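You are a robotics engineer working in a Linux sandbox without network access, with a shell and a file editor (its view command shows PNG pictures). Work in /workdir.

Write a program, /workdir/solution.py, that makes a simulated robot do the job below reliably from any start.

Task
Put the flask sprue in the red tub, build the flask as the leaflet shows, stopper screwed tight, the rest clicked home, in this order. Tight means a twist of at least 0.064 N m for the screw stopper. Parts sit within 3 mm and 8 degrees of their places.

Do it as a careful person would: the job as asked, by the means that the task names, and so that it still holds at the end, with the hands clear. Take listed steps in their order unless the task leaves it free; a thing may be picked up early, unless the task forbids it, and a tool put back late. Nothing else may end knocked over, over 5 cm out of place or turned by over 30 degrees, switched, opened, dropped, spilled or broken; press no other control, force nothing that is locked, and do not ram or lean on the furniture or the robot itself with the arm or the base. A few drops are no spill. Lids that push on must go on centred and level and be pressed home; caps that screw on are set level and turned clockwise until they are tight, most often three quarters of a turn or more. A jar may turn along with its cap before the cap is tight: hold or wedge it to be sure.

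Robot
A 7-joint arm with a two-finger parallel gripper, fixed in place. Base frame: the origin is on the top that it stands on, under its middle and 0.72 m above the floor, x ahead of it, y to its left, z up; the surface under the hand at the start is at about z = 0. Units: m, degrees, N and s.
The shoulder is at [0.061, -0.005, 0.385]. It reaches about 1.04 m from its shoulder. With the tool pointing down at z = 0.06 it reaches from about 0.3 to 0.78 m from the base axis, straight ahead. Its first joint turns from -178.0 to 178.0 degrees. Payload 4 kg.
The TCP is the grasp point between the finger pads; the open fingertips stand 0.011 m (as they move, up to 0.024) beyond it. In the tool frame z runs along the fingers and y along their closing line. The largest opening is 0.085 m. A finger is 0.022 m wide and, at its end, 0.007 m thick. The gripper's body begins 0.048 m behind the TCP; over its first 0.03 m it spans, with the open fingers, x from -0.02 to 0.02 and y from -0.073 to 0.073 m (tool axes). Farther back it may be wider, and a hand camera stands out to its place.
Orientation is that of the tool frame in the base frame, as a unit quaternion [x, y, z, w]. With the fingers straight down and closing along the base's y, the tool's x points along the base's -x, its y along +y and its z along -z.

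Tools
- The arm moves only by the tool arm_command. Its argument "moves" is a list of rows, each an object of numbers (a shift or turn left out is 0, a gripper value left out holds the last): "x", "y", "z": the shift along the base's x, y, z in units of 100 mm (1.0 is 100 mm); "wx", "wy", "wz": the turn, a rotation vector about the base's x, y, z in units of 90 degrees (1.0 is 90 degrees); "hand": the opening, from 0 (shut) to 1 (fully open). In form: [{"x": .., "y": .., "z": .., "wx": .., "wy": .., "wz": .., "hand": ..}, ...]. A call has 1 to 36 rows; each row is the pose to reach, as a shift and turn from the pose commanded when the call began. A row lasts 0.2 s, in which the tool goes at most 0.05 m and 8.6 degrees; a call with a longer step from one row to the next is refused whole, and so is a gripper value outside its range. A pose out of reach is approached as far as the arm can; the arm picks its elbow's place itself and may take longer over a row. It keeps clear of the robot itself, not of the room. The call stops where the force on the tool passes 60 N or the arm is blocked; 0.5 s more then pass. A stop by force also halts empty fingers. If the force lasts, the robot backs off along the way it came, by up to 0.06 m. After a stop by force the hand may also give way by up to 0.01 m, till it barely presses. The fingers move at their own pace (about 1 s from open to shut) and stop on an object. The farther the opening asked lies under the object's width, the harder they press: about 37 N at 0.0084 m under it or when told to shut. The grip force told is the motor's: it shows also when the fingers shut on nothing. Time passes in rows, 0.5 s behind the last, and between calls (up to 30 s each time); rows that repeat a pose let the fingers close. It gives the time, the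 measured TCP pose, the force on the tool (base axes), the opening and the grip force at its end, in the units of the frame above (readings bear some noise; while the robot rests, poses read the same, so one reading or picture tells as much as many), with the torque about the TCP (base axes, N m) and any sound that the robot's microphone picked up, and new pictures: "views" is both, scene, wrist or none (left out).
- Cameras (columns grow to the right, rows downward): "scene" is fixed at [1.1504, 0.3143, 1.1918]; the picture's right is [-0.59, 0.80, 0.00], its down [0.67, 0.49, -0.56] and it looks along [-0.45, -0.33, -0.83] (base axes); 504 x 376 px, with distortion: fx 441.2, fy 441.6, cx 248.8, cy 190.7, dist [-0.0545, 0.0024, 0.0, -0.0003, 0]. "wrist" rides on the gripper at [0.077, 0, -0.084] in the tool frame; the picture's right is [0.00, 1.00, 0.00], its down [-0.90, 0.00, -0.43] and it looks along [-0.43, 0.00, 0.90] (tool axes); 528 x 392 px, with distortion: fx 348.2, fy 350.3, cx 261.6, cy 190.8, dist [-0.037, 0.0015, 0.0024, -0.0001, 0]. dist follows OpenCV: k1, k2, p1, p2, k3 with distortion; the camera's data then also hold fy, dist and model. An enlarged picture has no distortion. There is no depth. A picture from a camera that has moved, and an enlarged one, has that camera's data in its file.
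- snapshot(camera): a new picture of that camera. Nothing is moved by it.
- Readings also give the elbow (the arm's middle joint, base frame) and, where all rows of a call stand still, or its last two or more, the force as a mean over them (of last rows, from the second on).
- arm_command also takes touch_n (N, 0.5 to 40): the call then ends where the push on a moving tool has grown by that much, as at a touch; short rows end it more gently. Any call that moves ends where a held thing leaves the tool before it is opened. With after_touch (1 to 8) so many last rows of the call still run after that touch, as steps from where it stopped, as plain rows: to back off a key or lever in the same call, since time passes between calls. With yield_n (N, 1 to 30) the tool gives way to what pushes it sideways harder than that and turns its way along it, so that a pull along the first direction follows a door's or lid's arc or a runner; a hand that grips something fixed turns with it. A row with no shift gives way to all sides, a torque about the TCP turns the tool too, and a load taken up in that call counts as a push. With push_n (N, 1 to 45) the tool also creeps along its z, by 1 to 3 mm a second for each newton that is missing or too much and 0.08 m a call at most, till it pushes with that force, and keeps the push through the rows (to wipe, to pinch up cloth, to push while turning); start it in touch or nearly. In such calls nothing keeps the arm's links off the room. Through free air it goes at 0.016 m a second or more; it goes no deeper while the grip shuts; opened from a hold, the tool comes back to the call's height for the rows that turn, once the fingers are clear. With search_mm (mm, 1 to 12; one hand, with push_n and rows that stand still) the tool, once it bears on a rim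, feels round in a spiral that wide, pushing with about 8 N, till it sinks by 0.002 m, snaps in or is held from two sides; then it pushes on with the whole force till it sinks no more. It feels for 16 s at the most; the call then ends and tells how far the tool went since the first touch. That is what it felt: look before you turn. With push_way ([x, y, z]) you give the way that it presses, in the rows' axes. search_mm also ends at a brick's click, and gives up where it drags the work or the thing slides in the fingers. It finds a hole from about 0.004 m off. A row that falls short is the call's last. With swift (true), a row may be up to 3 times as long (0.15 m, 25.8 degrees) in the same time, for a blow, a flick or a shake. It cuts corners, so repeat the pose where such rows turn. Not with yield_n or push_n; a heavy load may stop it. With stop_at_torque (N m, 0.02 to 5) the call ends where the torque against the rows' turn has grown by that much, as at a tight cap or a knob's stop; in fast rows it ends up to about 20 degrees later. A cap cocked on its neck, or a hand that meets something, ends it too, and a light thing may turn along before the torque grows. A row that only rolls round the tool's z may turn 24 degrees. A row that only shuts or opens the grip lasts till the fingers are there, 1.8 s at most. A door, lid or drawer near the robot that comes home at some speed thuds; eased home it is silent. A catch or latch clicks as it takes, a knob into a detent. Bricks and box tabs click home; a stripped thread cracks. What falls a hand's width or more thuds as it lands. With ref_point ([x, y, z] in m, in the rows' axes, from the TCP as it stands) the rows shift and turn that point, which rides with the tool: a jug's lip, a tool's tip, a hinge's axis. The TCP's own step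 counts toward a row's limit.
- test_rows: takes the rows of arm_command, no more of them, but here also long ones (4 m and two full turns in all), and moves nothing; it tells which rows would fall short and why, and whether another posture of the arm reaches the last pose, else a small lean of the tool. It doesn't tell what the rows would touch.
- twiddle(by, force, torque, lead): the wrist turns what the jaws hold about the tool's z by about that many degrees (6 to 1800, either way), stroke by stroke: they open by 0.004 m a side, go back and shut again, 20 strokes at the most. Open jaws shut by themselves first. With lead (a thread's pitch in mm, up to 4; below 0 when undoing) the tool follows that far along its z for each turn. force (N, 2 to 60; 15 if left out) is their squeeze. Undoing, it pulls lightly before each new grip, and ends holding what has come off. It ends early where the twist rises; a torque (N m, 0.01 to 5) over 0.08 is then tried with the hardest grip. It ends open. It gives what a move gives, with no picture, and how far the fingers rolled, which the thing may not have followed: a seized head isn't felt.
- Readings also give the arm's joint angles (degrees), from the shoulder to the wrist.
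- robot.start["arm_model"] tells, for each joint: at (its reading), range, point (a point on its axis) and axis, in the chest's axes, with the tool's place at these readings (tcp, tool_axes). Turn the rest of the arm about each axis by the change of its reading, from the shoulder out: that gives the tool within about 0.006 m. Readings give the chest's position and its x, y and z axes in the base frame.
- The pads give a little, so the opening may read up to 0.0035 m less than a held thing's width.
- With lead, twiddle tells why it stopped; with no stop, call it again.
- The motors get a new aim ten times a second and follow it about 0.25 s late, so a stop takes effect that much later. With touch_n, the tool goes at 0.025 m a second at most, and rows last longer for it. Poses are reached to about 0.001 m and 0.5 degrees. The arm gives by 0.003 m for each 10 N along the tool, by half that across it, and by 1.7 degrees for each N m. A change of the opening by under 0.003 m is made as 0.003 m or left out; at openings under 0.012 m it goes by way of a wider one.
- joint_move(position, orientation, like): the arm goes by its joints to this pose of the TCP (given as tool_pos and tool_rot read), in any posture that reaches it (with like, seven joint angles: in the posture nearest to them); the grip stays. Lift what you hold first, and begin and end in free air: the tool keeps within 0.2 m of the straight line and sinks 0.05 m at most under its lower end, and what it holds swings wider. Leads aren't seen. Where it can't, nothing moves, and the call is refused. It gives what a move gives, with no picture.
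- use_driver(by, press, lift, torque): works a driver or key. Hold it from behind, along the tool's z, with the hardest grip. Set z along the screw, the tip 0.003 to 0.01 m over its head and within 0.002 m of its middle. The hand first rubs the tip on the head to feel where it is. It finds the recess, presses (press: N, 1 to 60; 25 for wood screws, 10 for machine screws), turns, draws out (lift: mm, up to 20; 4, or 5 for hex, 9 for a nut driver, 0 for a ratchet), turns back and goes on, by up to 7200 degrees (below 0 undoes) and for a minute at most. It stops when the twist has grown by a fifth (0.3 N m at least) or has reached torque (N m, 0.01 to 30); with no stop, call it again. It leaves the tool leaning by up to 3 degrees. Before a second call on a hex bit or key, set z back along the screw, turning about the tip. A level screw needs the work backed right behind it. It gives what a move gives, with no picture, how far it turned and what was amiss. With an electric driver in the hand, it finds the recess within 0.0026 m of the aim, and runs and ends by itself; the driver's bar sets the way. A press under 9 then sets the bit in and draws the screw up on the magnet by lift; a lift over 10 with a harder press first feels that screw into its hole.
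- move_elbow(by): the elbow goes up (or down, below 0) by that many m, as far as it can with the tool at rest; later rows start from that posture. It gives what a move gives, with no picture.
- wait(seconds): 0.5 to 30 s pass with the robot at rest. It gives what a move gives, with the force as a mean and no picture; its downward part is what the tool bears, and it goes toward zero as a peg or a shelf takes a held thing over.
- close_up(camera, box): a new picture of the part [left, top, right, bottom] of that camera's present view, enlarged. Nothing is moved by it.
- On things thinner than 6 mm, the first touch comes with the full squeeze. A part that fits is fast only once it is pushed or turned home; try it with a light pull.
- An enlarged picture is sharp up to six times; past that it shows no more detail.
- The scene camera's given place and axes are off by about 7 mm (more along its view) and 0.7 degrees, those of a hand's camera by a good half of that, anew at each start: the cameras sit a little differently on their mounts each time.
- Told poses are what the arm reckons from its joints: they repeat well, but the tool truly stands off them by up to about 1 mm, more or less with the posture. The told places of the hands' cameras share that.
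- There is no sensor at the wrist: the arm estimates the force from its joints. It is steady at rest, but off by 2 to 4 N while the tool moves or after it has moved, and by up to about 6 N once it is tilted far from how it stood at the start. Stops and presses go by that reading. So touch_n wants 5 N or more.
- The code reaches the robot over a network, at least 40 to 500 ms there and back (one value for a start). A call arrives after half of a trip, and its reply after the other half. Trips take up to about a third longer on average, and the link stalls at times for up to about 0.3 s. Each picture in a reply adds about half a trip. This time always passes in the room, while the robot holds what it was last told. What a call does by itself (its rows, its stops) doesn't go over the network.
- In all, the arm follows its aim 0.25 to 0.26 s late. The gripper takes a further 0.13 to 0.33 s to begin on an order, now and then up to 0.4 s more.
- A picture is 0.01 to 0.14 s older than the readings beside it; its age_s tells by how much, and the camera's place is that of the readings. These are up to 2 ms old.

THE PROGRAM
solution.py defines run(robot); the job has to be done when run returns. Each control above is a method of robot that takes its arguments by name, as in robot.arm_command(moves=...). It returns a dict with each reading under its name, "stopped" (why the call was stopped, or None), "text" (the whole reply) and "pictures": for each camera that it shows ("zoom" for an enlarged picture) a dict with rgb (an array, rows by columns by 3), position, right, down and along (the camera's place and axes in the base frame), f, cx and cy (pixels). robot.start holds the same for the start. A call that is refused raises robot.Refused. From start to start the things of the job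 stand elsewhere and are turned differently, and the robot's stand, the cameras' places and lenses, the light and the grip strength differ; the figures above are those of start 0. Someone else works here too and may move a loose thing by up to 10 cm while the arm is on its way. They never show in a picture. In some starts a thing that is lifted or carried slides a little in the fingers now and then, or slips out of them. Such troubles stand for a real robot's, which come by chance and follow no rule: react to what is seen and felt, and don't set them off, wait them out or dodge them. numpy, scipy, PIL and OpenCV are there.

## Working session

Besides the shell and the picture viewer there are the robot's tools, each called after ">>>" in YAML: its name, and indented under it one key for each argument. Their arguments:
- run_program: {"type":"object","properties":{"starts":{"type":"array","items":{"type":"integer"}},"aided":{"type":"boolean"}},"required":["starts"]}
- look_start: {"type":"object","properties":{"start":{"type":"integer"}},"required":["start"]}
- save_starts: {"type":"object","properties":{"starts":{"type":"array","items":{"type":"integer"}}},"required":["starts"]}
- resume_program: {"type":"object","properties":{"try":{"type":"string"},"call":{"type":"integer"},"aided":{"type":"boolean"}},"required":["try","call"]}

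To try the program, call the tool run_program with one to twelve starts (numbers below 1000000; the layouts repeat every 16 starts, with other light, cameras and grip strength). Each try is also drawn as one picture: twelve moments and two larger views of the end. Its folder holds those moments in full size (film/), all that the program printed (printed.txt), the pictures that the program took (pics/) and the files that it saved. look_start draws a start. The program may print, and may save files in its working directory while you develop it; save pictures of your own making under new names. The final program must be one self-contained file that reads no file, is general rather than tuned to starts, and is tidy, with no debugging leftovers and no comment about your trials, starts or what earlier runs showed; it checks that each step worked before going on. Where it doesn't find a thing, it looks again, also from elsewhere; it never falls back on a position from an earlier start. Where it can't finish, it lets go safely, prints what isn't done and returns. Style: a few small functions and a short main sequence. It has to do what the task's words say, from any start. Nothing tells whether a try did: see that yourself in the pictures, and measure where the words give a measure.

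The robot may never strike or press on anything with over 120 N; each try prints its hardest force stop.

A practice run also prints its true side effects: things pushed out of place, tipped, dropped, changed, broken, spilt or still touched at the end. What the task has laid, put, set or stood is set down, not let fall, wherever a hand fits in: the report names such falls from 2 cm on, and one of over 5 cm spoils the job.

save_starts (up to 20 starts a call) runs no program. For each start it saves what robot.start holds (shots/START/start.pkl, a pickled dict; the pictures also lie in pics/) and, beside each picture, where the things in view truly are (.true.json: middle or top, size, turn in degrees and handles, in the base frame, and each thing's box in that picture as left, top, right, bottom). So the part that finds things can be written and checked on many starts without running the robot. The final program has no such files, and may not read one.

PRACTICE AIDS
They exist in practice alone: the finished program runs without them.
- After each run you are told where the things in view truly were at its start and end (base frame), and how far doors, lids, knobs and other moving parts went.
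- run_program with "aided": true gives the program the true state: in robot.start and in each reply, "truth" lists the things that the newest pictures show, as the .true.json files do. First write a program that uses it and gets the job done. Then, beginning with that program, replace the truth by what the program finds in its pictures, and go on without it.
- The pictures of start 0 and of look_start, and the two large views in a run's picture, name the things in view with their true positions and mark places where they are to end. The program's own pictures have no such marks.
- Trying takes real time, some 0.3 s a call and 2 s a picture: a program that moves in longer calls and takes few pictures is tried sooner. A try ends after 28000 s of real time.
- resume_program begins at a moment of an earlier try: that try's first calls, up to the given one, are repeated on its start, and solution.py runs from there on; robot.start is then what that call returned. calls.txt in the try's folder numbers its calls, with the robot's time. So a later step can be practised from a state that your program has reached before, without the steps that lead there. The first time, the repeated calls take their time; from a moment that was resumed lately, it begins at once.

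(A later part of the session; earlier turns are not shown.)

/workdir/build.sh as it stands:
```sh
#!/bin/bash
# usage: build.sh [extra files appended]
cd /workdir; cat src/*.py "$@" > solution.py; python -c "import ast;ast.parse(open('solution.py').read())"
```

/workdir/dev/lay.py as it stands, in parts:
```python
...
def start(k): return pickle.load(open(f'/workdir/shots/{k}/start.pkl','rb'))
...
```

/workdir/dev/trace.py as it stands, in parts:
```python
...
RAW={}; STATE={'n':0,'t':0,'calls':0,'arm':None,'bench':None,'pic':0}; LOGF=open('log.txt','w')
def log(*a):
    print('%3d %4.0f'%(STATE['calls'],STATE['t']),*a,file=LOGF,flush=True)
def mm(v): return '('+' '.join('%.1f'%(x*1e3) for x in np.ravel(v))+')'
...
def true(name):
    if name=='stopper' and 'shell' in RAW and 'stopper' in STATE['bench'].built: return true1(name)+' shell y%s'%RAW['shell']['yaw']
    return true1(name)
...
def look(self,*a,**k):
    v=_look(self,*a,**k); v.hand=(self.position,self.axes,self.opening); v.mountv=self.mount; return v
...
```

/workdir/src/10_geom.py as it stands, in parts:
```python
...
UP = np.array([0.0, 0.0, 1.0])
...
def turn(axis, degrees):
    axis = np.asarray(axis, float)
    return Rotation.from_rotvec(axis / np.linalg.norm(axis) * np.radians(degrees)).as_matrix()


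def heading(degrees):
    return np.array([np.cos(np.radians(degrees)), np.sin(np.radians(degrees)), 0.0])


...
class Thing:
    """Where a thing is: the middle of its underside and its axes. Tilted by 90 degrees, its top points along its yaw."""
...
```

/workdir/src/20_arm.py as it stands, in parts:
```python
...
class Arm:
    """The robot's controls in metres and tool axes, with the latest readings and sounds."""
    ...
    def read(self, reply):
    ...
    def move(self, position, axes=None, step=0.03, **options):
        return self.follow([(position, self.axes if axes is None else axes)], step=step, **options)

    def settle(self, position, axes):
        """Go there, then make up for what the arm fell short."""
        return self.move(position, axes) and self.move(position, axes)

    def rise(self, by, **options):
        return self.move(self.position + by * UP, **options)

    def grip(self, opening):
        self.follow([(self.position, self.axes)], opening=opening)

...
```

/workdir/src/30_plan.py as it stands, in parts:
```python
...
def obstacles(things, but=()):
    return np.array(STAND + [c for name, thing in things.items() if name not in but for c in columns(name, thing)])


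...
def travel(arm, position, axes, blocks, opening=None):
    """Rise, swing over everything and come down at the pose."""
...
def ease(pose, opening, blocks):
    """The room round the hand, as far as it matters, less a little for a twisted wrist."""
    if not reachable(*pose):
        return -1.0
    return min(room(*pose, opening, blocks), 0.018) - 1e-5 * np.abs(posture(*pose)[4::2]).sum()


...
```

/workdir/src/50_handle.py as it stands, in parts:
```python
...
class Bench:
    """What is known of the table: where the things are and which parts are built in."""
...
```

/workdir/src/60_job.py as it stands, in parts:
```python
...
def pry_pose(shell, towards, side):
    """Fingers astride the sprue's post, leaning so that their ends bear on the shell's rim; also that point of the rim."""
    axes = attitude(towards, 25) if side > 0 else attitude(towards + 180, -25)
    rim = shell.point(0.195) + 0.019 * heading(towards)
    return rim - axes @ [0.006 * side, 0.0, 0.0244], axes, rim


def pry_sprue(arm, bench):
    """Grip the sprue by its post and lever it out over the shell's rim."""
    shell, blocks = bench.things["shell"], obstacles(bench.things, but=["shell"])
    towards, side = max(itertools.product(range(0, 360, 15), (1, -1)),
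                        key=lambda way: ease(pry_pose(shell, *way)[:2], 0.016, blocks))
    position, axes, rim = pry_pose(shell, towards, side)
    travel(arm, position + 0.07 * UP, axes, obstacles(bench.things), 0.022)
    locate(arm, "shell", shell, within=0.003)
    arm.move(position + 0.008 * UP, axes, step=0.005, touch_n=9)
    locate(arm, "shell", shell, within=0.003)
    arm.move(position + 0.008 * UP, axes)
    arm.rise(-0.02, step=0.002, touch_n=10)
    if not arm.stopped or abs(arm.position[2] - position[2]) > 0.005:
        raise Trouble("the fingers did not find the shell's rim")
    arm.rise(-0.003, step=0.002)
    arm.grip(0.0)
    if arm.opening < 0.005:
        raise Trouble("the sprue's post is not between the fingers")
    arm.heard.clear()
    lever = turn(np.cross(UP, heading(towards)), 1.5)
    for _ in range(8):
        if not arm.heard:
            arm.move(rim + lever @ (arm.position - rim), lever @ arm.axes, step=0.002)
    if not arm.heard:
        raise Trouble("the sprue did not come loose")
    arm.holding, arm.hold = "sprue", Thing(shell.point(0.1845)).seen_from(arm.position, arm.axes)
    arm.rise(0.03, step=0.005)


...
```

```bash
cd /workdir && tail -32 runs/015_start13/solution.py | cut -c1-220; echo ------; tail -22 runs/016_start13/solution.py | cut -c1-220; echo -----; for d in runs/00[3-9]_start* runs/010*; do echo "== $d"; grep -v '^$' $d/printed.txt | cut -c1-150 | tail -14; done
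```

```text
            if d.min()<0.025: obs.append((v,k,sp[d.argmin()]))
    def res(x):
        B=bolts(*x[:3]); return np.r_[np.concatenate([v.set(x[3:]).project(B[k])-uv for v,k,uv in obs]),x[3:6]/0.004*0.3,x[6:]/0.007*0.3]
    s=least_squares(res,np.r_[c[:2],yaw,np.zeros(6)],x_scale=[1e-3,1e-3,.1]+[1e-3]*6,loss='soft_l1')
    a.fix=s.x[3:]; print('cal',len(obs),np.round(s.x[:3],4),np.round(a.fix*1e3,2),np.std(s.fun).round(2)); return np.r_[s.x[:2],0],s.x[2]
def show(tag,r,*names):
    T={t['name']:t for t in r.get('truth',[])}
    snd=[l[:150] for l in r['text'].split('\n') if not l.startswith(('t:','tool_','wrist_f','torque','grip_w','finger_f','joint a','elbow','chest','joints allow','mean f'))]
    print(tag,r['tool_pos'],'F',r['wrist_force'],'w',r['grip_width'],snd or '',*[(T[n]['centre'],T[n]['yaw'],T[n]['tilt']) for n in names if n in T])
def truth(r): return {t['name']:t for t in r['truth']}
def touch(a,p,R,hand=0.0):
    a.go(np.array(p)+[0,0,0.012+fingertip(hand)],R,hand=hand,hold=3); a.by([0,0,-0.02],step=0.002,touch_n=6); a.by([0,0,-0.002],step=0.001); z=a.p[2]; f=a.force[2]; a.by([0,0,0.04]); return round(z-fingertip(hand),4),f
def press(a,upto,names=(),dz=0.002,nmax=20,views='none'):
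    f0=a.force.copy(); out=heading(bearing(a.p-SHOULDER)); a.f0=f0; a.lat=np.zeros(3)
    for i in range(nmax):
        f=a.force-f0; lat=(np.array([f[0],f[1],0])*0.00012-out*dz*0.3) if f[2]>3 else np.zeros(3); a.lat+=lat
        r=a.by(lat-[0,0,dz],step=0.001,views=views); show(' press',r,*names)
        if a.force[2]-f0[2]>upto: break
def unload(a): a.by(np.array([0,0,max(0,a.force[2]-a.f0[2])*0.00055])-a.lat,step=0.002)
def run(robot):
    a=Arm(robot); T=truth(robot.start); s=T['flask sprue']; c=np.array(s['centre']); hy=s['yaw']; u=heading(hy)
    R=attitude(hy-90); p=np.r_[c[:2],0.222]
    a.jump(p+[0,0,0.1],R); a.go(p+[0,0,0.05],R,hand=0.03); a.go(p,R,step=0.01); show('close',a.go(hand=0,views='wrist'),'flask sprue','small flask shell')
    side=np.cross(UP,u); piv=np.r_[c[:2],0.187]
    def bend(deg,dz=0):
        rv=side*deg; Rm=Rotation.from_rotvec(rv,degrees=True).as_matrix(); d=piv+Rm@(a.p-piv)-a.p
        r=a.by(d+[0,0,dz],rv,turn=1,step=0.002,views='wrist'); show('bend',r,'flask sprue','small flask shell'); print('   ',r['torque']); return 'pop' in r['text']
    for push in (0,0.003,0.003):
        show('push',a.by([0,0,-push],step=0.001))
        for d in (1.5,1.5,-3):
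            if bend(d): 
                show('out',a.by([0,0,0.03],step=0.005,views='wrist'),'flask sprue','small flask shell'); return
------
    f0=a.force.copy(); out=heading(bearing(a.p-SHOULDER)); a.f0=f0; a.lat=np.zeros(3)
    for i in range(nmax):
        f=a.force-f0; lat=(np.array([f[0],f[1],0])*0.00012-out*dz*0.3) if f[2]>3 else np.zeros(3); a.lat+=lat
        r=a.by(lat-[0,0,dz],step=0.001,views=views); show(' press',r,*names)
        if a.force[2]-f0[2]>upto: break
def unload(a): a.by(np.array([0,0,max(0,a.force[2]-a.f0[2])*0.00055])-a.lat,step=0.002)
def run(robot):
    a=Arm(robot); T=truth(robot.start); s=T['flask sprue']; c=np.array(s['centre']); hy=s['yaw']; u=heading(hy)
    L=25
    R=attitude(hy,L) if abs(wrap(hy-bearing(c-SHOULDER)))<90 else attitude(hy+180,-L)
    rim=np.r_[c[:2],0.195]+0.019*u; face=np.cos(np.radians(L))*u+np.sin(np.radians(L))*UP
    p=rim-0.006*face-R[:,2]*0.0244
    a.jump(p+[0,0,0.12],R); a.go(p+[0,0,0.08],R,hand=0.016); a.go(p+[0,0,0.008],R,step=0.02); show('over',a.go(p+[0,0,0.008],R,views='wrist'),'flask sprue','small flask shell'); print(p)
    show('touch',a.by([0,0,-0.02],step=0.002,touch_n=10,views='wrist'),'flask sprue','small flask shell')
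    show('push',a.by([0,0,-0.003],step=0.002))
    show('close',a.go(hand=0,views='wrist'),'flask sprue','small flask shell')
    side=np.cross(UP,u)
    for i in range(8):
        rv=side*1.5; Rm=Rotation.from_rotvec(rv,degrees=True).as_matrix(); d=rim+Rm@(a.p-rim)-a.p
        r=a.by(d,rv,turn=1,step=0.002,views='wrist'); show('bend',r,'flask sprue','small flask shell'); print('   ',r['torque'])
        if 'pop' in r['text']: break
    show('out',a.by([0,0,0.03],step=0.005,views='wrist'),'flask sprue','small flask shell')
-----
== runs/003_start0
== runs/003_start3
== runs/004_start3
back t 19.6 [0.3145, 0.2298, 0.2317] F [0.1, -0.9, -0.9] T [0.38, -0.02, 0.19] w 0.0077 29.3 ["joints allow a turn about the tool's z of: [250.0, -250
w t 21.6 [0.3146, 0.2299, 0.2317] F [0.4, -1.2, 0.2] T [0.41, 0.0, 0.19] w 0.0077 29.4 ['mean force: [0.44, -1.19, 0.22]'] [('flask sprue', [0.315, 0.
twist t 23.7 [0.3143, 0.2302, 0.2315] F [0.7, -0.3, 0.1] T [0.34, -0.03, -0.02] w 0.0077 29.3 ["joints allow a turn about the tool's z of: [270.0, -23
twist t 25.7 [0.3143, 0.2299, 0.2315] F [0.8, -0.8, 0.6] T [0.32, 0.05, 0.14] w 0.0077 29.9 ["joints allow a turn about the tool's z of: [290.0, -210.
twist t 28.0 [0.314, 0.2298, 0.2315] F [0.2, 0.0, -0.1] T [0.2, -0.07, 0.09] w 0.0077 29.6 ["joints allow a turn about the tool's z of: [310.0, -190.0
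push t 29.7 [0.314, 0.2298, 0.2315] F [-0.2, -0.4, 2.7] T [0.17, -0.05, 0.1] w 0.0077 29.9 ["joints allow a turn about the tool's z of: [310.0, -190.0
push t 31.3 [0.314, 0.2299, 0.2315] F [-0.9, -1.2, 7.5] T [0.16, -0.01, 0.1] w 0.0077 29.9 ["joints allow a turn about the tool's z of: [310.0, -190.0
push t 33.0 [0.3141, 0.2299, 0.2315] F [-1.8, -2.0, 12.3] T [0.11, 0.0, 0.11] w 0.0077 29.8 ["joints allow a turn about the tool's z of: [310.0, -190.
push t 34.6 [0.3142, 0.23, 0.2315] F [-2.6, -2.8, 17.1] T [0.12, 0.02, 0.12] w 0.0077 30.2 ["joints allow a turn about the tool's z of: [310.0, -190.0
push t 36.2 [0.3143, 0.2301, 0.2315] F [-3.4, -3.5, 21.8] T [0.09, 0.04, 0.11] w 0.0077 30.0 ["joints allow a turn about the tool's z of: [310.0, -190
push t 37.9 [0.3147, 0.2307, 0.2312] F [-4.2, -4.5, 26.0] T [0.16, 0.04, 0.14] w 0.0077 29.8 ["joints allow a turn about the tool's z of: [310.0, -190
push t 39.6 [0.3145, 0.2308, 0.2285] F [-5.3, -4.1, 26.0] T [0.24, -0.06, 0.15] w 0.0077 30.1 ["joints allow a turn about the tool's z of: [310.0, -19
push t 41.2 [0.3145, 0.2308, 0.2268] F [-4.8, -3.7, 26.8] T [0.19, 0.05, 0.15] w 0.008 29.6 ["joints allow a turn about the tool's z of: [310.0, -190.
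lift t 44.5 [0.3146, 0.2302, 0.2552] F [-0.3, 0.4, -2.3] T [0.06, -0.1, -0.03] w 0.008 30.1 ["joints allow a turn about the tool's z of: [320.0, -200.
== runs/005_start3
close [0.3149, 0.2298, 0.2258] F [0.1, -1.4, -0.1] T [0.33, -0.23, 0.03] w 0.0077  ([0.315, 0.23, 0.216], 165.0, 0) ([0.298, 0.235, 0.098], 165.0, 0)
push [0.3151, 0.2297, 0.2257] F [-2.6, -3.8, 15.0] T [0.23, -0.15, 0.02] w 0.0077  ([0.315, 0.23, 0.216], 165.0, 0) ([0.298, 0.235, 0.098], 165.0, 0)
bend4 [0.3146, 0.2281, 0.2253] F [-3.0, -0.7, 14.7] T [-0.35, 0.04, 0.01] w 0.0077  ([0.315, 0.23, 0.216], 165.0, 1) ([0.298, 0.235, 0.098], 165.0, 0)
bend8 [0.3149, 0.2246, 0.2256] F [-2.6, -1.4, 16.2] T [-0.75, 0.17, 0.11] w 0.0088  ([0.316, 0.227, 0.217], 164.0, 3) ([0.299, 0.234, 0.098], 164.0, 1
bend12 [0.3147, 0.222, 0.2253] F [-1.3, -0.5, 17.8] T [-0.54, 0.16, 0.16] w 0.0115  ([0.315, 0.225, 0.217], 164.0, 3) ([0.299, 0.233, 0.099], 164.0, 1
bend16 [0.3145, 0.2193, 0.2247] F [-0.6, 0.0, 21.4] T [-0.59, 0.29, 0.1] w 0.0143  ([0.316, 0.222, 0.217], 163.0, 4) ([0.299, 0.232, 0.099], 163.0, 2)
bend20 [0.3135, 0.2162, 0.2237] F [-1.0, 0.6, 23.2] T [-0.47, 0.39, 0.09] w 0.0175  ([0.315, 0.22, 0.218], 163.0, 4) ([0.299, 0.231, 0.1], 163.0, 3)
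bend25 [0.3123, 0.2149, 0.2218] F [0.9, 0.4, 27.4] T [-0.38, 0.24, 0.24] w 0.022  ([0.314, 0.218, 0.218], 163.0, 5) ([0.299, 0.23, 0.1], 163.0, 3)
back [0.3148, 0.2299, 0.2193] F [-0.2, -0.7, 1.4] T [0.09, -0.12, 0.11] w 0.008  ([0.315, 0.231, 0.217], 165.0, 1) ([0.298, 0.234, 0.098], 165.0, 1)
lift [0.314, 0.2302, 0.2399] F [0.2, -0.2, -2.0] T [0.16, 0.04, 0.0] w 0.008  ([0.314, 0.231, 0.237], 165.0, 1) ([0.297, 0.234, 0.118], 165.0, 1)
== runs/006_start3
close [0.3147, 0.2299, 0.2223] F [0.3, -1.3, 0.2] T [0.34, -0.18, 0.06] w 0.0077  ([0.315, 0.23, 0.216], 165.0, 0) ([0.298, 0.235, 0.098], 165.0, 0)
push [0.3149, 0.2297, 0.2222] F [-1.1, -2.5, 7.5] T [0.29, -0.15, 0.05] w 0.0077  ([0.315, 0.23, 0.216], 165.0, 0) ([0.298, 0.235, 0.098], 165.0, 0)
tw5 [0.3159, 0.2303, 0.222] F [0.2, -3.2, 9.2] T [0.21, -0.15, 0.05] w 0.008  ([0.316, 0.231, 0.216], 168.0, 0) ([0.299, 0.235, 0.098], 167.0, 0)
tw10 [0.3159, 0.2304, 0.2219] F [0.8, -1.8, 8.8] T [0.39, 0.07, -0.08] w 0.008  ([0.317, 0.231, 0.216], 168.0, 0) ([0.299, 0.235, 0.098], 168.0, 0)
tw20 [0.315, 0.23, 0.2219] F [-0.3, -2.2, 6.8] T [0.25, -0.11, 0.01] w 0.008  ([0.316, 0.231, 0.216], 178.0, 0) ([0.298, 0.232, 0.098], 178.0, 0)
tw40 [0.3154, 0.231, 0.2218] F [0.7, -1.0, 7.3] T [0.38, -0.01, -0.12] w 0.008  ([0.316, 0.232, 0.216], -164.0, 0) ([0.299, 0.227, 0.098], -164.0, 0)
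tw60 [0.3157, 0.2306, 0.2216] F [1.3, -0.8, 8.3] T [0.18, 0.12, 0.02] w 0.008  ([0.316, 0.232, 0.216], -152.0, 0) ([0.301, 0.223, 0.098], -152.0, 0)
lift [0.3148, 0.2302, 0.2389] F [0.7, -0.2, -1.9] T [0.15, 0.0, 0.1] w 0.008  ([0.315, 0.231, 0.233], -152.0, 0) ([0.3, 0.223, 0.115], -152.0, 0)
== runs/007_start3
finger_force: 21.1
joint angles: [57.4, 15.4, 19.5, 117.2, -7.2, 48.7, -49.0]
elbow: [0.126, 0.093, 0.7901]
joints allow a turn about the tool's z of: [200.0, -310.0]
chest position: [-0.0002, -0.0002, 0.3849]
chest axes: [[1.0, 0.0, 0.0], [0.0, 1.0, 0.0], [0.0, 0.0, 1.0]]
stopped in row 9: the force on the tool changed by as much as was asked; the commanded pose now lies on the row's line, as far along as the tool got
touch [0.315, 0.2297, 0.2711] F [0.1, -0.2, 0.7] T [0.3, -0.12, 0.17] w 0.0 ["stopped in row 9: the force on the tool changed by as much as was asked;
push [0.3153, 0.23, 0.2709] F [-1.8, -2.1, 9.6] T [0.29, -0.1, 0.18] w 0.0  ([0.317, 0.231, 0.216], 168.0, 0) ([0.3, 0.234, 0.098], 168.0, 0)
push [0.3155, 0.2298, 0.2707] F [-3.8, -2.5, 18.7] T [0.31, -0.15, 0.22] w 0.0  ([0.317, 0.231, 0.216], 168.0, 0) ([0.3, 0.234, 0.098], 168.0, 0)
push [0.3162, 0.2306, 0.2708] F [-4.7, -4.3, 28.1] T [0.33, -0.13, 0.25] w 0.0  ([0.318, 0.231, 0.216], 168.0, 1) ([0.3, 0.235, 0.098], 168.0, 0)
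push [0.3161, 0.2306, 0.2707] F [-5.9, -5.4, 36.6] T [0.3, -0.16, 0.26] w 0.0  ([0.318, 0.231, 0.216], 168.0, 1) ([0.3, 0.235, 0.098], 168.0, 0)
push [0.3164, 0.2309, 0.2707] F [-6.5, -6.3, 43.3] T [0.19, -0.09, 0.25] w 0.0  ([0.318, 0.232, 0.216], 168.0, 1) ([0.3, 0.235, 0.098], 168.0, 0)
lift [0.3152, 0.2297, 0.2916] F [0.5, -2.2, -1.1] T [0.42, 0.0, -0.04] w 0.0  ([0.317, 0.231, 0.216], 168.0, 0) ([0.3, 0.235, 0.098], 168.0, 0)
== runs/008_start3
close [0.3151, 0.2295, 0.2076] F [-0.1, -1.2, 0.8] T [0.43, -0.17, 0.24] w 0.0084  ([0.315, 0.23, 0.216], 165.0, 0) ([0.298, 0.235, 0.098], 165.0, 0)
push [0.3153, 0.2295, 0.2076] F [-3.8, -4.7, 21.2] T [0.35, -0.11, 0.24] w 0.0084  ([0.315, 0.23, 0.216], 165.0, 0) ([0.298, 0.235, 0.098], 165.0, 0)
tw10 [0.3165, 0.2303, 0.2068] F [-0.9, -3.0, 16.7] T [0.13, -0.09, 0.01] w 0.0084  ([0.316, 0.231, 0.216], 167.0, 0) ([0.299, 0.235, 0.098], 167.0, 0)
tw20 [0.3169, 0.2316, 0.2069] F [-0.6, -1.2, 17.0] T [0.21, -0.05, -0.01] w 0.0088  ([0.317, 0.232, 0.216], 175.0, 0) ([0.3, 0.234, 0.098], 175.0, 0)
tw30 [0.3164, 0.2317, 0.2069] F [0.4, 0.5, 15.9] T [0.34, -0.01, -0.16] w 0.0088  ([0.317, 0.232, 0.216], -175.0, 0) ([0.299, 0.231, 0.098], -176.0, 0
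tw40 [0.3163, 0.2313, 0.2068] F [1.1, -0.1, 16.3] T [0.28, 0.14, -0.05] w 0.0088  ([0.316, 0.232, 0.216], -165.0, 0) ([0.299, 0.228, 0.098], -165.0, 0
tw60 [0.3163, 0.2314, 0.2067] F [0.3, -0.1, 15.5] T [0.12, -0.08, -0.09] w 0.0088  ([0.316, 0.232, 0.216], -145.0, 0) ([0.302, 0.222, 0.098], -146.0, 
tw0 [0.3163, 0.2316, 0.2058] F [0.0, -1.3, 13.7] T [0.41, -0.07, 0.06] w 0.0084  ([0.316, 0.232, 0.216], 173.0, 0) ([0.299, 0.234, 0.098], 173.0, 0)
lift [0.3149, 0.2301, 0.2198] F [0.8, -1.3, -2.4] T [0.41, 0.08, -0.05] w 0.0084  ([0.315, 0.231, 0.23], 173.0, 0) ([0.297, 0.233, 0.111], 173.0, 0)
== runs/009_start0
Traceback (most recent call last):
  File "solution.py", line 60, in run
    zoom(robot,a,f'cal{k}',c,0.2); k+=1
    ~~~~^^^^^^^^^^^^^^^^^^^^^^^^^
  File "solution.py", line 46, in zoom
    r=robot.close_up(camera='wrist',box=box); pic=r['pictures']['zoom']; pic['tool_pos']=r['tool_pos']; pic['tool_rot']=r['tool_rot']; pic['q']=r['joi
                                                                                         ~^^^^^^^^^^^^
KeyError: 'tool_pos'
== runs/010_start0
flask foot 1 -90 it found no way there; nothing moved
liner cushion 1 -90 it found no way there; nothing moved
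steel liner 1 -90 it found no way there; nothing moved
rubber collar 1 -90 it found no way there; nothing moved
tea strainer 1 -90 it found no way there; nothing moved
tea strainer 1 -60 it found no way there; nothing moved
stopper spring 0 0 it found no way there; nothing moved
flask cup 0 0 it found no way there; nothing moved
```

```bash
cd /workdir
python - <<'EOF'
import re
s=open('src/60_job.py').read()
s=s.replace('''    towards, side = max(itertools.product(range(0, 360, 15), (1, -1)),
                        key=lambda way: ease(pry_pose(shell, *way)[:2], 0.016, blocks))
''','''    towards, side = max(itertools.product((shell.yaw, shell.yaw + 180), (1, -1)),
                        key=lambda way: ease(pry_pose(shell, *way)[:2], 0.016, blocks))
''')
open('src/60_job.py','w').write(s)
EOF
cat > tmp/exp.py <<'EOF'
def RESUME(robot):
    arm,bench=Arm(robot),Bench(robot)
    t=RAW['sprue']; shell=Thing([*t['centre'][:2],0],RAW['shell']['yaw']); bench.things['shell']=shell
    blocks=obstacles({})
    ways=[(ease(pry_pose(shell,*way)[:2],0.016,blocks),way) for way in itertools.product((shell.yaw, shell.yaw + 180), (1, -1))]
    log('ways',[(round(e,4),w) for e,w in ways], t['yaw'])
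    ok=[w for e,w in ways if e>0.005]
    towards,side=ok[int(robot.start['pictures']['wrist']['f']*1000)%len(ok)]
    position, axes, rim = pry_pose(shell, towards, side)
    log('way',towards,side)
    travel(arm, position + 0.07 * UP, axes, obstacles(bench.things), 0.022)
    arm.settle(position + 0.008 * UP, axes)
    arm.grip(0.014)
    arm.rise(-0.02, step=0.002, touch_n=10)
    def st(tag):
        log(tag,mm(arm.position-position),'F',arm.force,'w',arm.opening,'sq',arm.squeeze,arm.heard)
    st('touch')
    arm.rise(-0.003, step=0.002); st('pre')
    arm.grip(0.0); st('grip'); arm.heard.clear()
    lever = turn(np.cross(UP, heading(towards)), 1.5)
    for k in range(8):
        if not arm.heard:
            arm.move(rim + lever @ (arm.position - rim), lever @ arm.axes, step=0.002); st('lever%d'%k)
    arm.rise(0.03,step=0.005); arm.look(); log(true('shell'),RAW['sprue'])
EOF
./build.sh dev/trace.py tmp/exp.py
```

```text
(no output)
```

>>> run_program:
  starts: [3,19,6,22,11,27,13,29]
  aided: true

```text
start 3: the program ran to its end; ended at 25 s after 14 calls; force stops 0; side effects: fl shell/sprue is still touched; picture: runs/045_start3/film.png
truly, at the start (base frame, m): flask sprue middle [0.315, 0.23, 0.216], turned 165.0 degrees; red tub top [0.122, 0.333, 0.004], turned -172.0 degrees; flask foot middle [0.889, 0.233, 0.01], turned -28.0 degrees; liner cushion middle [0.612, 0.166, 0.01], turned -38.0 degrees; steel liner middle [0.665, 0.277, 0.085], turned 26.0 degrees; rubber collar middle [0.761, 0.139, 0.005], turned 116.0 degrees; tea strainer middle [0.752, 0.385, 0.019], turned -53.0 degrees; stopper spring middle [0.208, 0.386, 0.01], turned 33.0 degrees; inner cup middle [0.425, 0.472, 0.015], turned 139.0 degrees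; small flask shell middle [0.298, 0.234, 0.098], turned 165.0 degrees; neck gasket middle [0.2, 0.507, 0.004], turned 56.0 degrees; screw stopper middle [0.091, 0.483, 0.013], turned 146.0 degrees; pouring button middle [0.41, 0.163, 0.008], turned -16.0 degrees; flask cup middle [0.269, 0.387, 0.026], turned 94.0 degrees; leaflet middle [0.453, 0.011, 0.133], turned -178.0 degrees
truly, at the end (base frame, m): flask sprue middle [0.314, 0.23, 0.246], turned 166.0 degrees; red tub top [0.122, 0.333, 0.004], turned -172.0 degrees; flask foot middle [0.889, 0.233, 0.01], turned -28.0 degrees; liner cushion middle [0.612, 0.166, 0.01], turned -38.0 degrees; steel liner middle [0.665, 0.277, 0.085], turned 26.0 degrees; rubber collar middle [0.761, 0.139, 0.005], turned 116.0 degrees; tea strainer middle [0.752, 0.385, 0.019], turned -53.0 degrees; stopper spring middle [0.208, 0.386, 0.01], turned 33.0 degrees; inner cup middle [0.425, 0.472, 0.015], turned 139.0 degrees; small flask shell middle [0.299, 0.235, 0.098], turned 166.0 degrees; neck gasket middle [0.2, 0.507, 0.004], turned 56.0 degrees; screw stopper middle [0.091, 0.483, 0.013], turned 146.0 degrees; flask cup middle [0.269, 0.387, 0.026], turned 94.0 degrees; leaflet middle [0.453, 0.011, 0.133], turned -178.0 degrees; red tub middle [0.122, 0.333, 0.023], turned -172.0 degrees

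start 19: the program ran to its end; ended at 21 s after 14 calls; force stops 0; side effects: fl shell/sprue is still touched; picture: runs/045_start19/film.png
truly, at the start (base frame, m): flask sprue middle [0.315, 0.23, 0.216], turned 165.0 degrees; red tub top [0.122, 0.333, 0.004], turned -172.0 degrees; flask foot middle [0.889, 0.233, 0.01], turned -28.0 degrees; liner cushion middle [0.612, 0.166, 0.01], turned -38.0 degrees; steel liner middle [0.665, 0.277, 0.085], turned 26.0 degrees; rubber collar middle [0.761, 0.139, 0.005], turned 116.0 degrees; tea strainer middle [0.752, 0.385, 0.019], turned -53.0 degrees; stopper spring middle [0.208, 0.386, 0.01], turned 33.0 degrees; inner cup middle [0.425, 0.472, 0.015], turned 139.0 degrees; small flask shell middle [0.298, 0.234, 0.098], turned 165.0 degrees; neck gasket middle [0.2, 0.507, 0.004], turned 56.0 degrees; screw stopper middle [0.091, 0.483, 0.013], turned 146.0 degrees; pouring button middle [0.41, 0.163, 0.008], turned -16.0 degrees; flask cup middle [0.269, 0.387, 0.026], turned 94.0 degrees; leaflet middle [0.453, 0.011, 0.133], turned -178.0 degrees
truly, at the end (base frame, m): flask sprue middle [0.313, 0.23, 0.245], turned 165.0 degrees; red tub top [0.122, 0.333, 0.004], turned -172.0 degrees; flask foot middle [0.889, 0.233, 0.01], turned -28.0 degrees; liner cushion middle [0.612, 0.166, 0.01], turned -38.0 degrees; steel liner middle [0.665, 0.277, 0.085], turned 26.0 degrees; rubber collar middle [0.761, 0.139, 0.005], turned 116.0 degrees; tea strainer middle [0.752, 0.385, 0.019], turned -53.0 degrees; stopper spring middle [0.208, 0.386, 0.01], turned 33.0 degrees; inner cup middle [0.425, 0.472, 0.015], turned 139.0 degrees; small flask shell middle [0.298, 0.234, 0.098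], turned 165.0 degrees; neck gasket middle [0.2, 0.507, 0.004], turned 56.0 degrees; screw stopper middle [0.091, 0.483, 0.013], turned 146.0 degrees; pouring button middle [0.41, 0.163, 0.008], turned -16.0 degrees; flask cup middle [0.269, 0.387, 0.026], turned 94.0 degrees; leaflet middle [0.453, 0.011, 0.133], turned -178.0 degrees; red tub middle [0.122, 0.333, 0.023], turned -172.0 degrees

start 6: the program ran to its end; ended at 26 s after 14 calls; force stops 0; side effects: fl shell/sprue is still touched; picture: runs/045_start6/film.png
truly, at the start (base frame, m): flask sprue middle [0.415, -0.195, 0.216], turned 153.0 degrees; flask foot middle [0.795, 0.014, 0.01], turned -160.0 degrees; liner cushion middle [0.743, -0.242, 0.01], turned -44.0 degrees; steel liner middle [0.753, -0.136, 0.085], turned 143.0 degrees; rubber collar middle [0.982, -0.031, 0.005], turned -163.0 degrees; tea strainer middle [0.998, -0.171, 0.019], turned -11.0 degrees; stopper spring middle [0.555, -0.231, 0.01], turned -26.0 degrees; inner cup middle [0.44, 0.005, 0.015], turned 80.0 degrees; small flask shell middle [0.4, -0.187, 0.098], turned 153.0 degrees; neck gasket middle [0.556, 0.017, 0.004], turned -48.0 degrees; screw stopper middle [0.304, -0.042, 0.013], turned 43.0 degrees; pouring button middle [0.496, -0.056, 0.008], turned 176.0 degrees; flask cup middle [0.207, -0.056, 0.026], turned -8.0 degrees
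truly, at the end (base frame, m): flask sprue middle [0.414, -0.195, 0.245], turned 152.0 degrees; red tub top [0.221, -0.203, 0.004], turned -159.0 degrees; flask foot middle [0.795, 0.014, 0.01], turned -160.0 degrees; liner cushion middle [0.743, -0.242, 0.01], turned -44.0 degrees; steel liner middle [0.753, -0.136, 0.085], turned 143.0 degrees; rubber collar middle [0.982, -0.031, 0.005], turned -163.0 degrees; tea strainer middle [0.998, -0.171, 0.019], turned -11.0 degrees; inner cup middle [0.44, 0.005, 0.015], turned 80.0 degrees; small flask shell middle [0.4, -0.187, 0.098], turned 152.0 degrees; neck gasket middle [0.556, 0.017, 0.004], turned -48.0 degrees; screw stopper middle [0.304, -0.042, 0.013], turned 43.0 degrees; pouring button middle [0.496, -0.056, 0.008], turned 176.0 degrees; flask cup middle [0.207, -0.056, 0.026], turned -8.0 degrees; red tub middle [0.221, -0.203, 0.023], turned -159.0 degrees; leaflet middle [0.65, -0.406, 0.133], turned -175.0 degrees

start 22: the program ran to its end; ended at 30 s after 14 calls; force stops 0; side effects: fl shell/sprue is still touched; picture: runs/045_start22/film.png
truly, at the start (base frame, m): flask sprue middle [0.415, -0.195, 0.216], turned 153.0 degrees; red tub top [0.221, -0.203, 0.004], turned -159.0 degrees; flask foot middle [0.795, 0.014, 0.01], turned -160.0 degrees; liner cushion middle [0.743, -0.242, 0.01], turned -44.0 degrees; steel liner middle [0.753, -0.136, 0.085], turned 143.0 degrees; rubber collar middle [0.982, -0.031, 0.005], turned -163.0 degrees; tea strainer middle [0.998, -0.171, 0.019], turned -11.0 degrees; stopper spring middle [0.555, -0.231, 0.01], turned -26.0 degrees; inner cup middle [0.44, 0.005, 0.015], turned 80.0 degrees; small flask shell middle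 [0.4, -0.187, 0.098], turned 153.0 degrees; neck gasket middle [0.556, 0.017, 0.004], turned -48.0 degrees; screw stopper middle [0.304, -0.042, 0.013], turned 43.0 degrees; pouring button middle [0.496, -0.056, 0.008], turned 176.0 degrees; flask cup middle [0.207, -0.056, 0.026], turned -8.0 degrees; red tub middle [0.221, -0.203, 0.023], turned -159.0 degrees
truly, at the end (base frame, m): flask sprue middle [0.414, -0.194, 0.245], turned 153.0 degrees; red tub top [0.221, -0.203, 0.004], turned -159.0 degrees; flask foot middle [0.795, 0.014, 0.01], turned -160.0 degrees; liner cushion middle [0.743, -0.242, 0.01], turned -44.0 degrees; steel liner middle [0.753, -0.136, 0.085], turned 143.0 degrees; rubber collar middle [0.982, -0.031, 0.005], turned -163.0 degrees; tea strainer middle [0.998, -0.171, 0.019], turned -11.0 degrees; stopper spring middle [0.555, -0.231, 0.01], turned -26.0 degrees; inner cup middle [0.44, 0.005, 0.015], turned 80.0 degrees; small flask shell middle [0.4, -0.187, 0.098], turned 153.0 degrees; neck gasket middle [0.556, 0.017, 0.004], turned -48.0 degrees; screw stopper middle [0.304, -0.042, 0.013], turned 43.0 degrees; pouring button middle [0.496, -0.056, 0.008], turned 176.0 degrees; flask cup middle [0.207, -0.056, 0.026], turned -8.0 degrees; red tub middle [0.221, -0.203, 0.023], turned -159.0 degrees; leaflet middle [0.65, -0.406, 0.133], turned -175.0 degrees

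start 11: the program ran to its end; ended at 20 s after 14 calls; force stops 0; side effects: fl shell/sprue is still touched; picture: runs/045_start11/film.png
truly, at the start (base frame, m): flask sprue middle [0.159, -0.425, 0.216], turned 114.0 degrees; red tub top [0.054, -0.229, 0.004], turned 149.0 degrees; flask foot middle [0.546, -0.505, 0.01], turned -62.0 degrees; liner cushion middle [0.277, -0.454, 0.01], turned -21.0 degrees; steel liner middle [0.679, -0.594, 0.085], turned -150.0 degrees; rubber collar middle [0.446, -0.637, 0.005], turned -5.0 degrees; tea strainer middle [0.553, -0.703, 0.019], turned -128.0 degrees; stopper spring middle [0.412, -0.398, 0.01], turned -150.0 degrees; inner cup middle [0.414, -0.482, 0.015], turned -59.0 degrees; small flask shell middle [0.151, -0.409, 0.098], turned 114.0 degrees; neck gasket middle [0.347, -0.375, 0.004], turned 51.0 degrees; screw stopper middle [0.234, -0.596, 0.013], turned -97.0 degrees; pouring button middle [0.37, -0.316, 0.008], turned -95.0 degrees; flask cup middle [0.274, -0.259, 0.026], turned -85.0 degrees; leaflet middle [0.056, -0.629, 0.133], turned 137.0 degrees
truly, at the end (base frame, m): flask sprue middle [0.159, -0.426, 0.245], turned 116.0 degrees; red tub top [0.054, -0.229, 0.004], turned 149.0 degrees; flask foot middle [0.546, -0.505, 0.01], turned -62.0 degrees; liner cushion middle [0.277, -0.454, 0.01], turned -21.0 degrees; steel liner middle [0.679, -0.594, 0.085], turned -150.0 degrees; rubber collar middle [0.446, -0.637, 0.005], turned -5.0 degrees; tea strainer middle [0.553, -0.703, 0.019], turned -128.0 degrees; stopper spring middle [0.412, -0.398, 0.01], turned -150.0 degrees; inner cup middle [0.414, -0.482, 0.015], turned -59.0 degrees; small flask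 shell middle [0.15, -0.41, 0.098], turned 116.0 degrees; neck gasket middle [0.347, -0.375, 0.004], turned 51.0 degrees; screw stopper middle [0.234, -0.596, 0.013], turned -97.0 degrees; pouring button middle [0.37, -0.316, 0.008], turned -95.0 degrees; flask cup middle [0.274, -0.259, 0.026], turned -85.0 degrees; leaflet middle [0.056, -0.629, 0.133], turned 137.0 degrees; red tub middle [0.054, -0.229, 0.023], turned 149.0 degrees

start 27: the program ran to its end; ended at 31 s after 16 calls; force stops 0; side effects: fl shell/sprue is still touched; picture: runs/045_start27/film.png
truly, at the start (base frame, m): flask sprue middle [0.159, -0.425, 0.216], turned 114.0 degrees; red tub top [0.054, -0.229, 0.004], turned 149.0 degrees; flask foot middle [0.546, -0.505, 0.01], turned -62.0 degrees; liner cushion middle [0.277, -0.454, 0.01], turned -21.0 degrees; steel liner middle [0.679, -0.594, 0.085], turned -150.0 degrees; rubber collar middle [0.446, -0.637, 0.005], turned -5.0 degrees; tea strainer middle [0.553, -0.703, 0.019], turned -128.0 degrees; stopper spring middle [0.412, -0.398, 0.01], turned -150.0 degrees; inner cup middle [0.414, -0.482, 0.015], turned -59.0 degrees; small flask shell middle [0.151, -0.409, 0.098], turned 114.0 degrees; neck gasket middle [0.347, -0.375, 0.004], turned 51.0 degrees; screw stopper middle [0.234, -0.596, 0.013], turned -97.0 degrees; pouring button middle [0.37, -0.316, 0.008], turned -95.0 degrees; flask cup middle [0.274, -0.259, 0.026], turned -85.0 degrees
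truly, at the end (base frame, m): flask sprue middle [0.159, -0.426, 0.245], turned 115.0 degrees; red tub top [0.054, -0.229, 0.004], turned 149.0 degrees; flask foot middle [0.546, -0.505, 0.01], turned -62.0 degrees; liner cushion middle [0.277, -0.454, 0.01], turned -21.0 degrees; steel liner middle [0.679, -0.594, 0.085], turned -150.0 degrees; rubber collar middle [0.446, -0.637, 0.005], turned -5.0 degrees; tea strainer middle [0.553, -0.703, 0.019], turned -128.0 degrees; stopper spring middle [0.412, -0.398, 0.01], turned -150.0 degrees; inner cup middle [0.414, -0.482, 0.015], turned -59.0 degrees; small flask shell middle [0.15, -0.408, 0.098], turned 116.0 degrees; neck gasket middle [0.347, -0.375, 0.004], turned 51.0 degrees; screw stopper middle [0.234, -0.596, 0.013], turned -97.0 degrees; pouring button middle [0.37, -0.316, 0.008], turned -95.0 degrees; flask cup middle [0.274, -0.259, 0.026], turned -85.0 degrees; leaflet middle [0.056, -0.629, 0.133], turned 137.0 degrees; red tub middle [0.054, -0.229, 0.023], turned 149.0 degrees

start 13: the program ran to its end; ended at 37 s after 15 calls; force stops 0; side effects: fl shell/sprue is still touched; picture: runs/045_start13/film.png
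truly, at the start (base frame, m): flask sprue middle [0.402, -0.177, 0.216], turned 165.0 degrees; flask foot middle [0.594, 0.056, 0.01], turned 74.0 degrees; liner cushion middle [0.466, -0.024, 0.01], turned 95.0 degrees; steel liner middle [0.905, -0.339, 0.085], turned 174.0 degrees; rubber collar middle [0.771, -0.139, 0.005], turned -66.0 degrees; tea strainer middle [0.943, -0.014, 0.019], turned 125.0 degrees; inner cup middle [0.303, 0.047, 0.015], turned -159.0 degrees; small flask shell middle [0.385, -0.173, 0.098], turned 165.0 degrees; neck gasket middle [0.524, -0.219, 0.004], turned 52.0 degrees; screw stopper middle [0.691, -0.058, 0.013], turned -33.0 degrees; pouring button middle [0.546, -0.057, 0.008], turned -121.0 degrees; flask cup middle [0.362, -0.041, 0.026], turned -175.0 degrees
truly, at the end (base frame, m): flask sprue middle [0.403, -0.178, 0.244], turned 166.0 degrees; flask foot middle [0.594, 0.056, 0.01], turned 74.0 degrees; liner cushion middle [0.466, -0.024, 0.01], turned 95.0 degrees; steel liner middle [0.905, -0.339, 0.085], turned 174.0 degrees; rubber collar middle [0.771, -0.139, 0.005], turned -66.0 degrees; tea strainer middle [0.943, -0.014, 0.019], turned 125.0 degrees; inner cup middle [0.303, 0.047, 0.015], turned -159.0 degrees; small flask shell middle [0.384, -0.173, 0.098], turned 166.0 degrees; neck gasket middle [0.524, -0.219, 0.004], turned 52.0 degrees; screw stopper middle [0.691, -0.058, 0.013], turned -33.0 degrees; pouring button middle [0.546, -0.057, 0.008], turned -121.0 degrees; flask cup middle [0.362, -0.041, 0.026], turned -175.0 degrees; red tub middle [0.231, -0.195, 0.023], turned 180.0 degrees; leaflet middle [0.588, -0.375, 0.133], turned -178.0 degrees

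start 29: the program ran to its end; ended at 39 s after 14 calls; force stops 0; side effects: fl shell/sprue is still touched; picture: runs/045_start29/film.png
truly, at the start (base frame, m): flask sprue middle [0.402, -0.177, 0.216], turned 165.0 degrees; flask foot middle [0.594, 0.056, 0.01], turned 74.0 degrees; liner cushion middle [0.466, -0.024, 0.01], turned 95.0 degrees; steel liner middle [0.905, -0.339, 0.085], turned 174.0 degrees; rubber collar middle [0.771, -0.139, 0.005], turned -66.0 degrees; tea strainer middle [0.943, -0.014, 0.019], turned 125.0 degrees; stopper spring middle [0.172, -0.03, 0.01], turned 23.0 degrees; inner cup middle [0.303, 0.047, 0.015], turned -159.0 degrees; small flask shell middle [0.385, -0.173, 0.098], turned 165.0 degrees; neck gasket middle [0.524, -0.219, 0.004], turned 52.0 degrees; screw stopper middle [0.691, -0.058, 0.013], turned -33.0 degrees; pouring button middle [0.546, -0.057, 0.008], turned -121.0 degrees; flask cup middle [0.362, -0.041, 0.026], turned -175.0 degrees
truly, at the end (base frame, m): flask sprue middle [0.402, -0.178, 0.244], turned 167.0 degrees; flask foot middle [0.594, 0.056, 0.01], turned 74.0 degrees; liner cushion middle [0.466, -0.024, 0.01], turned 95.0 degrees; steel liner middle [0.905, -0.339, 0.085], turned 174.0 degrees; rubber collar middle [0.771, -0.139, 0.005], turned -66.0 degrees; tea strainer middle [0.943, -0.014, 0.019], turned 125.0 degrees; stopper spring middle [0.172, -0.03, 0.01], turned 23.0 degrees; inner cup middle [0.303, 0.047, 0.015], turned -159.0 degrees; small flask shell middle [0.385, -0.174, 0.098], turned 167.0 degrees; neck gasket middle [0.524, -0.219, 0.004], turned 52.0 degrees; screw stopper middle [0.691, -0.058, 0.013], turned -33.0 degrees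; pouring button middle [0.546, -0.057, 0.008], turned -121.0 degrees; flask cup middle [0.362, -0.041, 0.026], turned -175.0 degrees; red tub middle [0.231, -0.195, 0.023], turned 180.0 degrees; leaflet middle [0.588, -0.375, 0.133], turned -178.0 degrees
```

```bash
cd /workdir && for d in runs/045_*; do echo "== $d"; grep -E ' way |touch \(|pre \(|grip \(|lever' $d/log.txt | cut -c1-110 | awk '{$1="";$2="";print}' | sed -n '1p;2p;4p;$p'; done
```

```text
== runs/045_start11
  way 294.0 -1
  touch (-0.3 -0.7 -0.9) F [1.8 0.6 2.1] w 0.014 sq 0.1 []
  grip (-0.5 -0.9 -1.6) F [0.7 1.5 6.8] w 0.0077 sq 37.8 []
  lever1 (-0.0 -2.1 -0.9) F [0.2 1.9 5.5] w 0.0077 sq 38.2 ['pop']
== runs/045_start13
  way 345.0 -1
  touch (0.1 -1.1 -1.2) F [0.9 1. 2. ] w 0.0141 sq 0.1 []
  grip (-0.4 -0.8 -2.2) F [-0.1 -0.3 10.2] w 0.0084 sq 28.8 []
  lever1 (-0.1 -0.6 -2.6) F [0.5 0.1 4.9] w 0.0084 sq 29.3 ['pop']
== runs/045_start19
  way 165.0 1
  touch (0.5 0.1 -0.8) F [-3.3 -1. 3.2] w 0.0136 sq 0.1 []
  grip (1.1 0.3 -1.9) F [0.9 1.7 6.3] w 0.0084 sq 28.8 []
  lever1 (0.2 0.5 -0.9) F [ 0.4 -0.9 6.1] w 0.0084 sq 28.7 ['pop']
== runs/045_start22
  way 153.0 -1
  touch (0.3 0.7 -0.7) F [ 0.8 -1.7 1.1] w 0.0139 sq 0.0 []
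  grip (1.2 -0.3 -1.5) F [-2.2 -1.3 4.9] w 0.0084 sq 10.7 []
  lever2 (-0.0 0.7 -1.4) F [-1.7 0. 4.1] w 0.0084 sq 11.5 ['pop']
== runs/045_start27
  way 294.0 -1
  touch (-0.1 0.1 -1.6) F [-1.1 1.8 -0.2] w 0.0141 sq 0.1 []
  grip (-0.9 0.1 -2.3) F [-2.5 2.8 5. ] w 0.0085 sq 19.6 []
  lever2 (0.5 -0.8 -2.3) F [-1.5 1.1 0.8] w 0.0085 sq 19.4 ['pop']
== runs/045_start29
  way 345.0 -1
  touch (-0.1 -0.7 -1.3) F [0.6 0.4 2.7] w 0.0144 sq 0.1 []
  grip (0.1 -1.8 -2.0) F [-0.9 -0.8 8.4] w 0.0081 sq 36.6 []
  lever1 (0.7 -1.5 -1.0) F [-1.5 1.5 7.1] w 0.0081 sq 36.8 ['pop']
== runs/045_start3
  way 165.0 1
  touch (1.4 0.1 -2.1) F [-0.9 -2. 1.9] w 0.0136 sq 0.0 []
  grip (2.0 -0.5 -3.5) F [-0.6 -2.3 5.3] w 0.0084 sq 14.8 []
  lever2 (0.0 0.4 -3.1) F [-0.7 -1. 2.1] w 0.0084 sq 15.8 ['pop']
== runs/045_start6
  way 153.0 -1
  touch (-0.0 -0.1 -1.2) F [ 3.9 -0.6 1.4] w 0.0144 sq 0.0 []
  grip (0.6 -0.6 -1.8) F [3.5 0.6 4.7] w 0.0084 sq 30.1 []
  lever1 (-0.7 -0.2 -2.4) F [3. 0. 3.4] w 0.0084 sq 30.1 ['pop']
```

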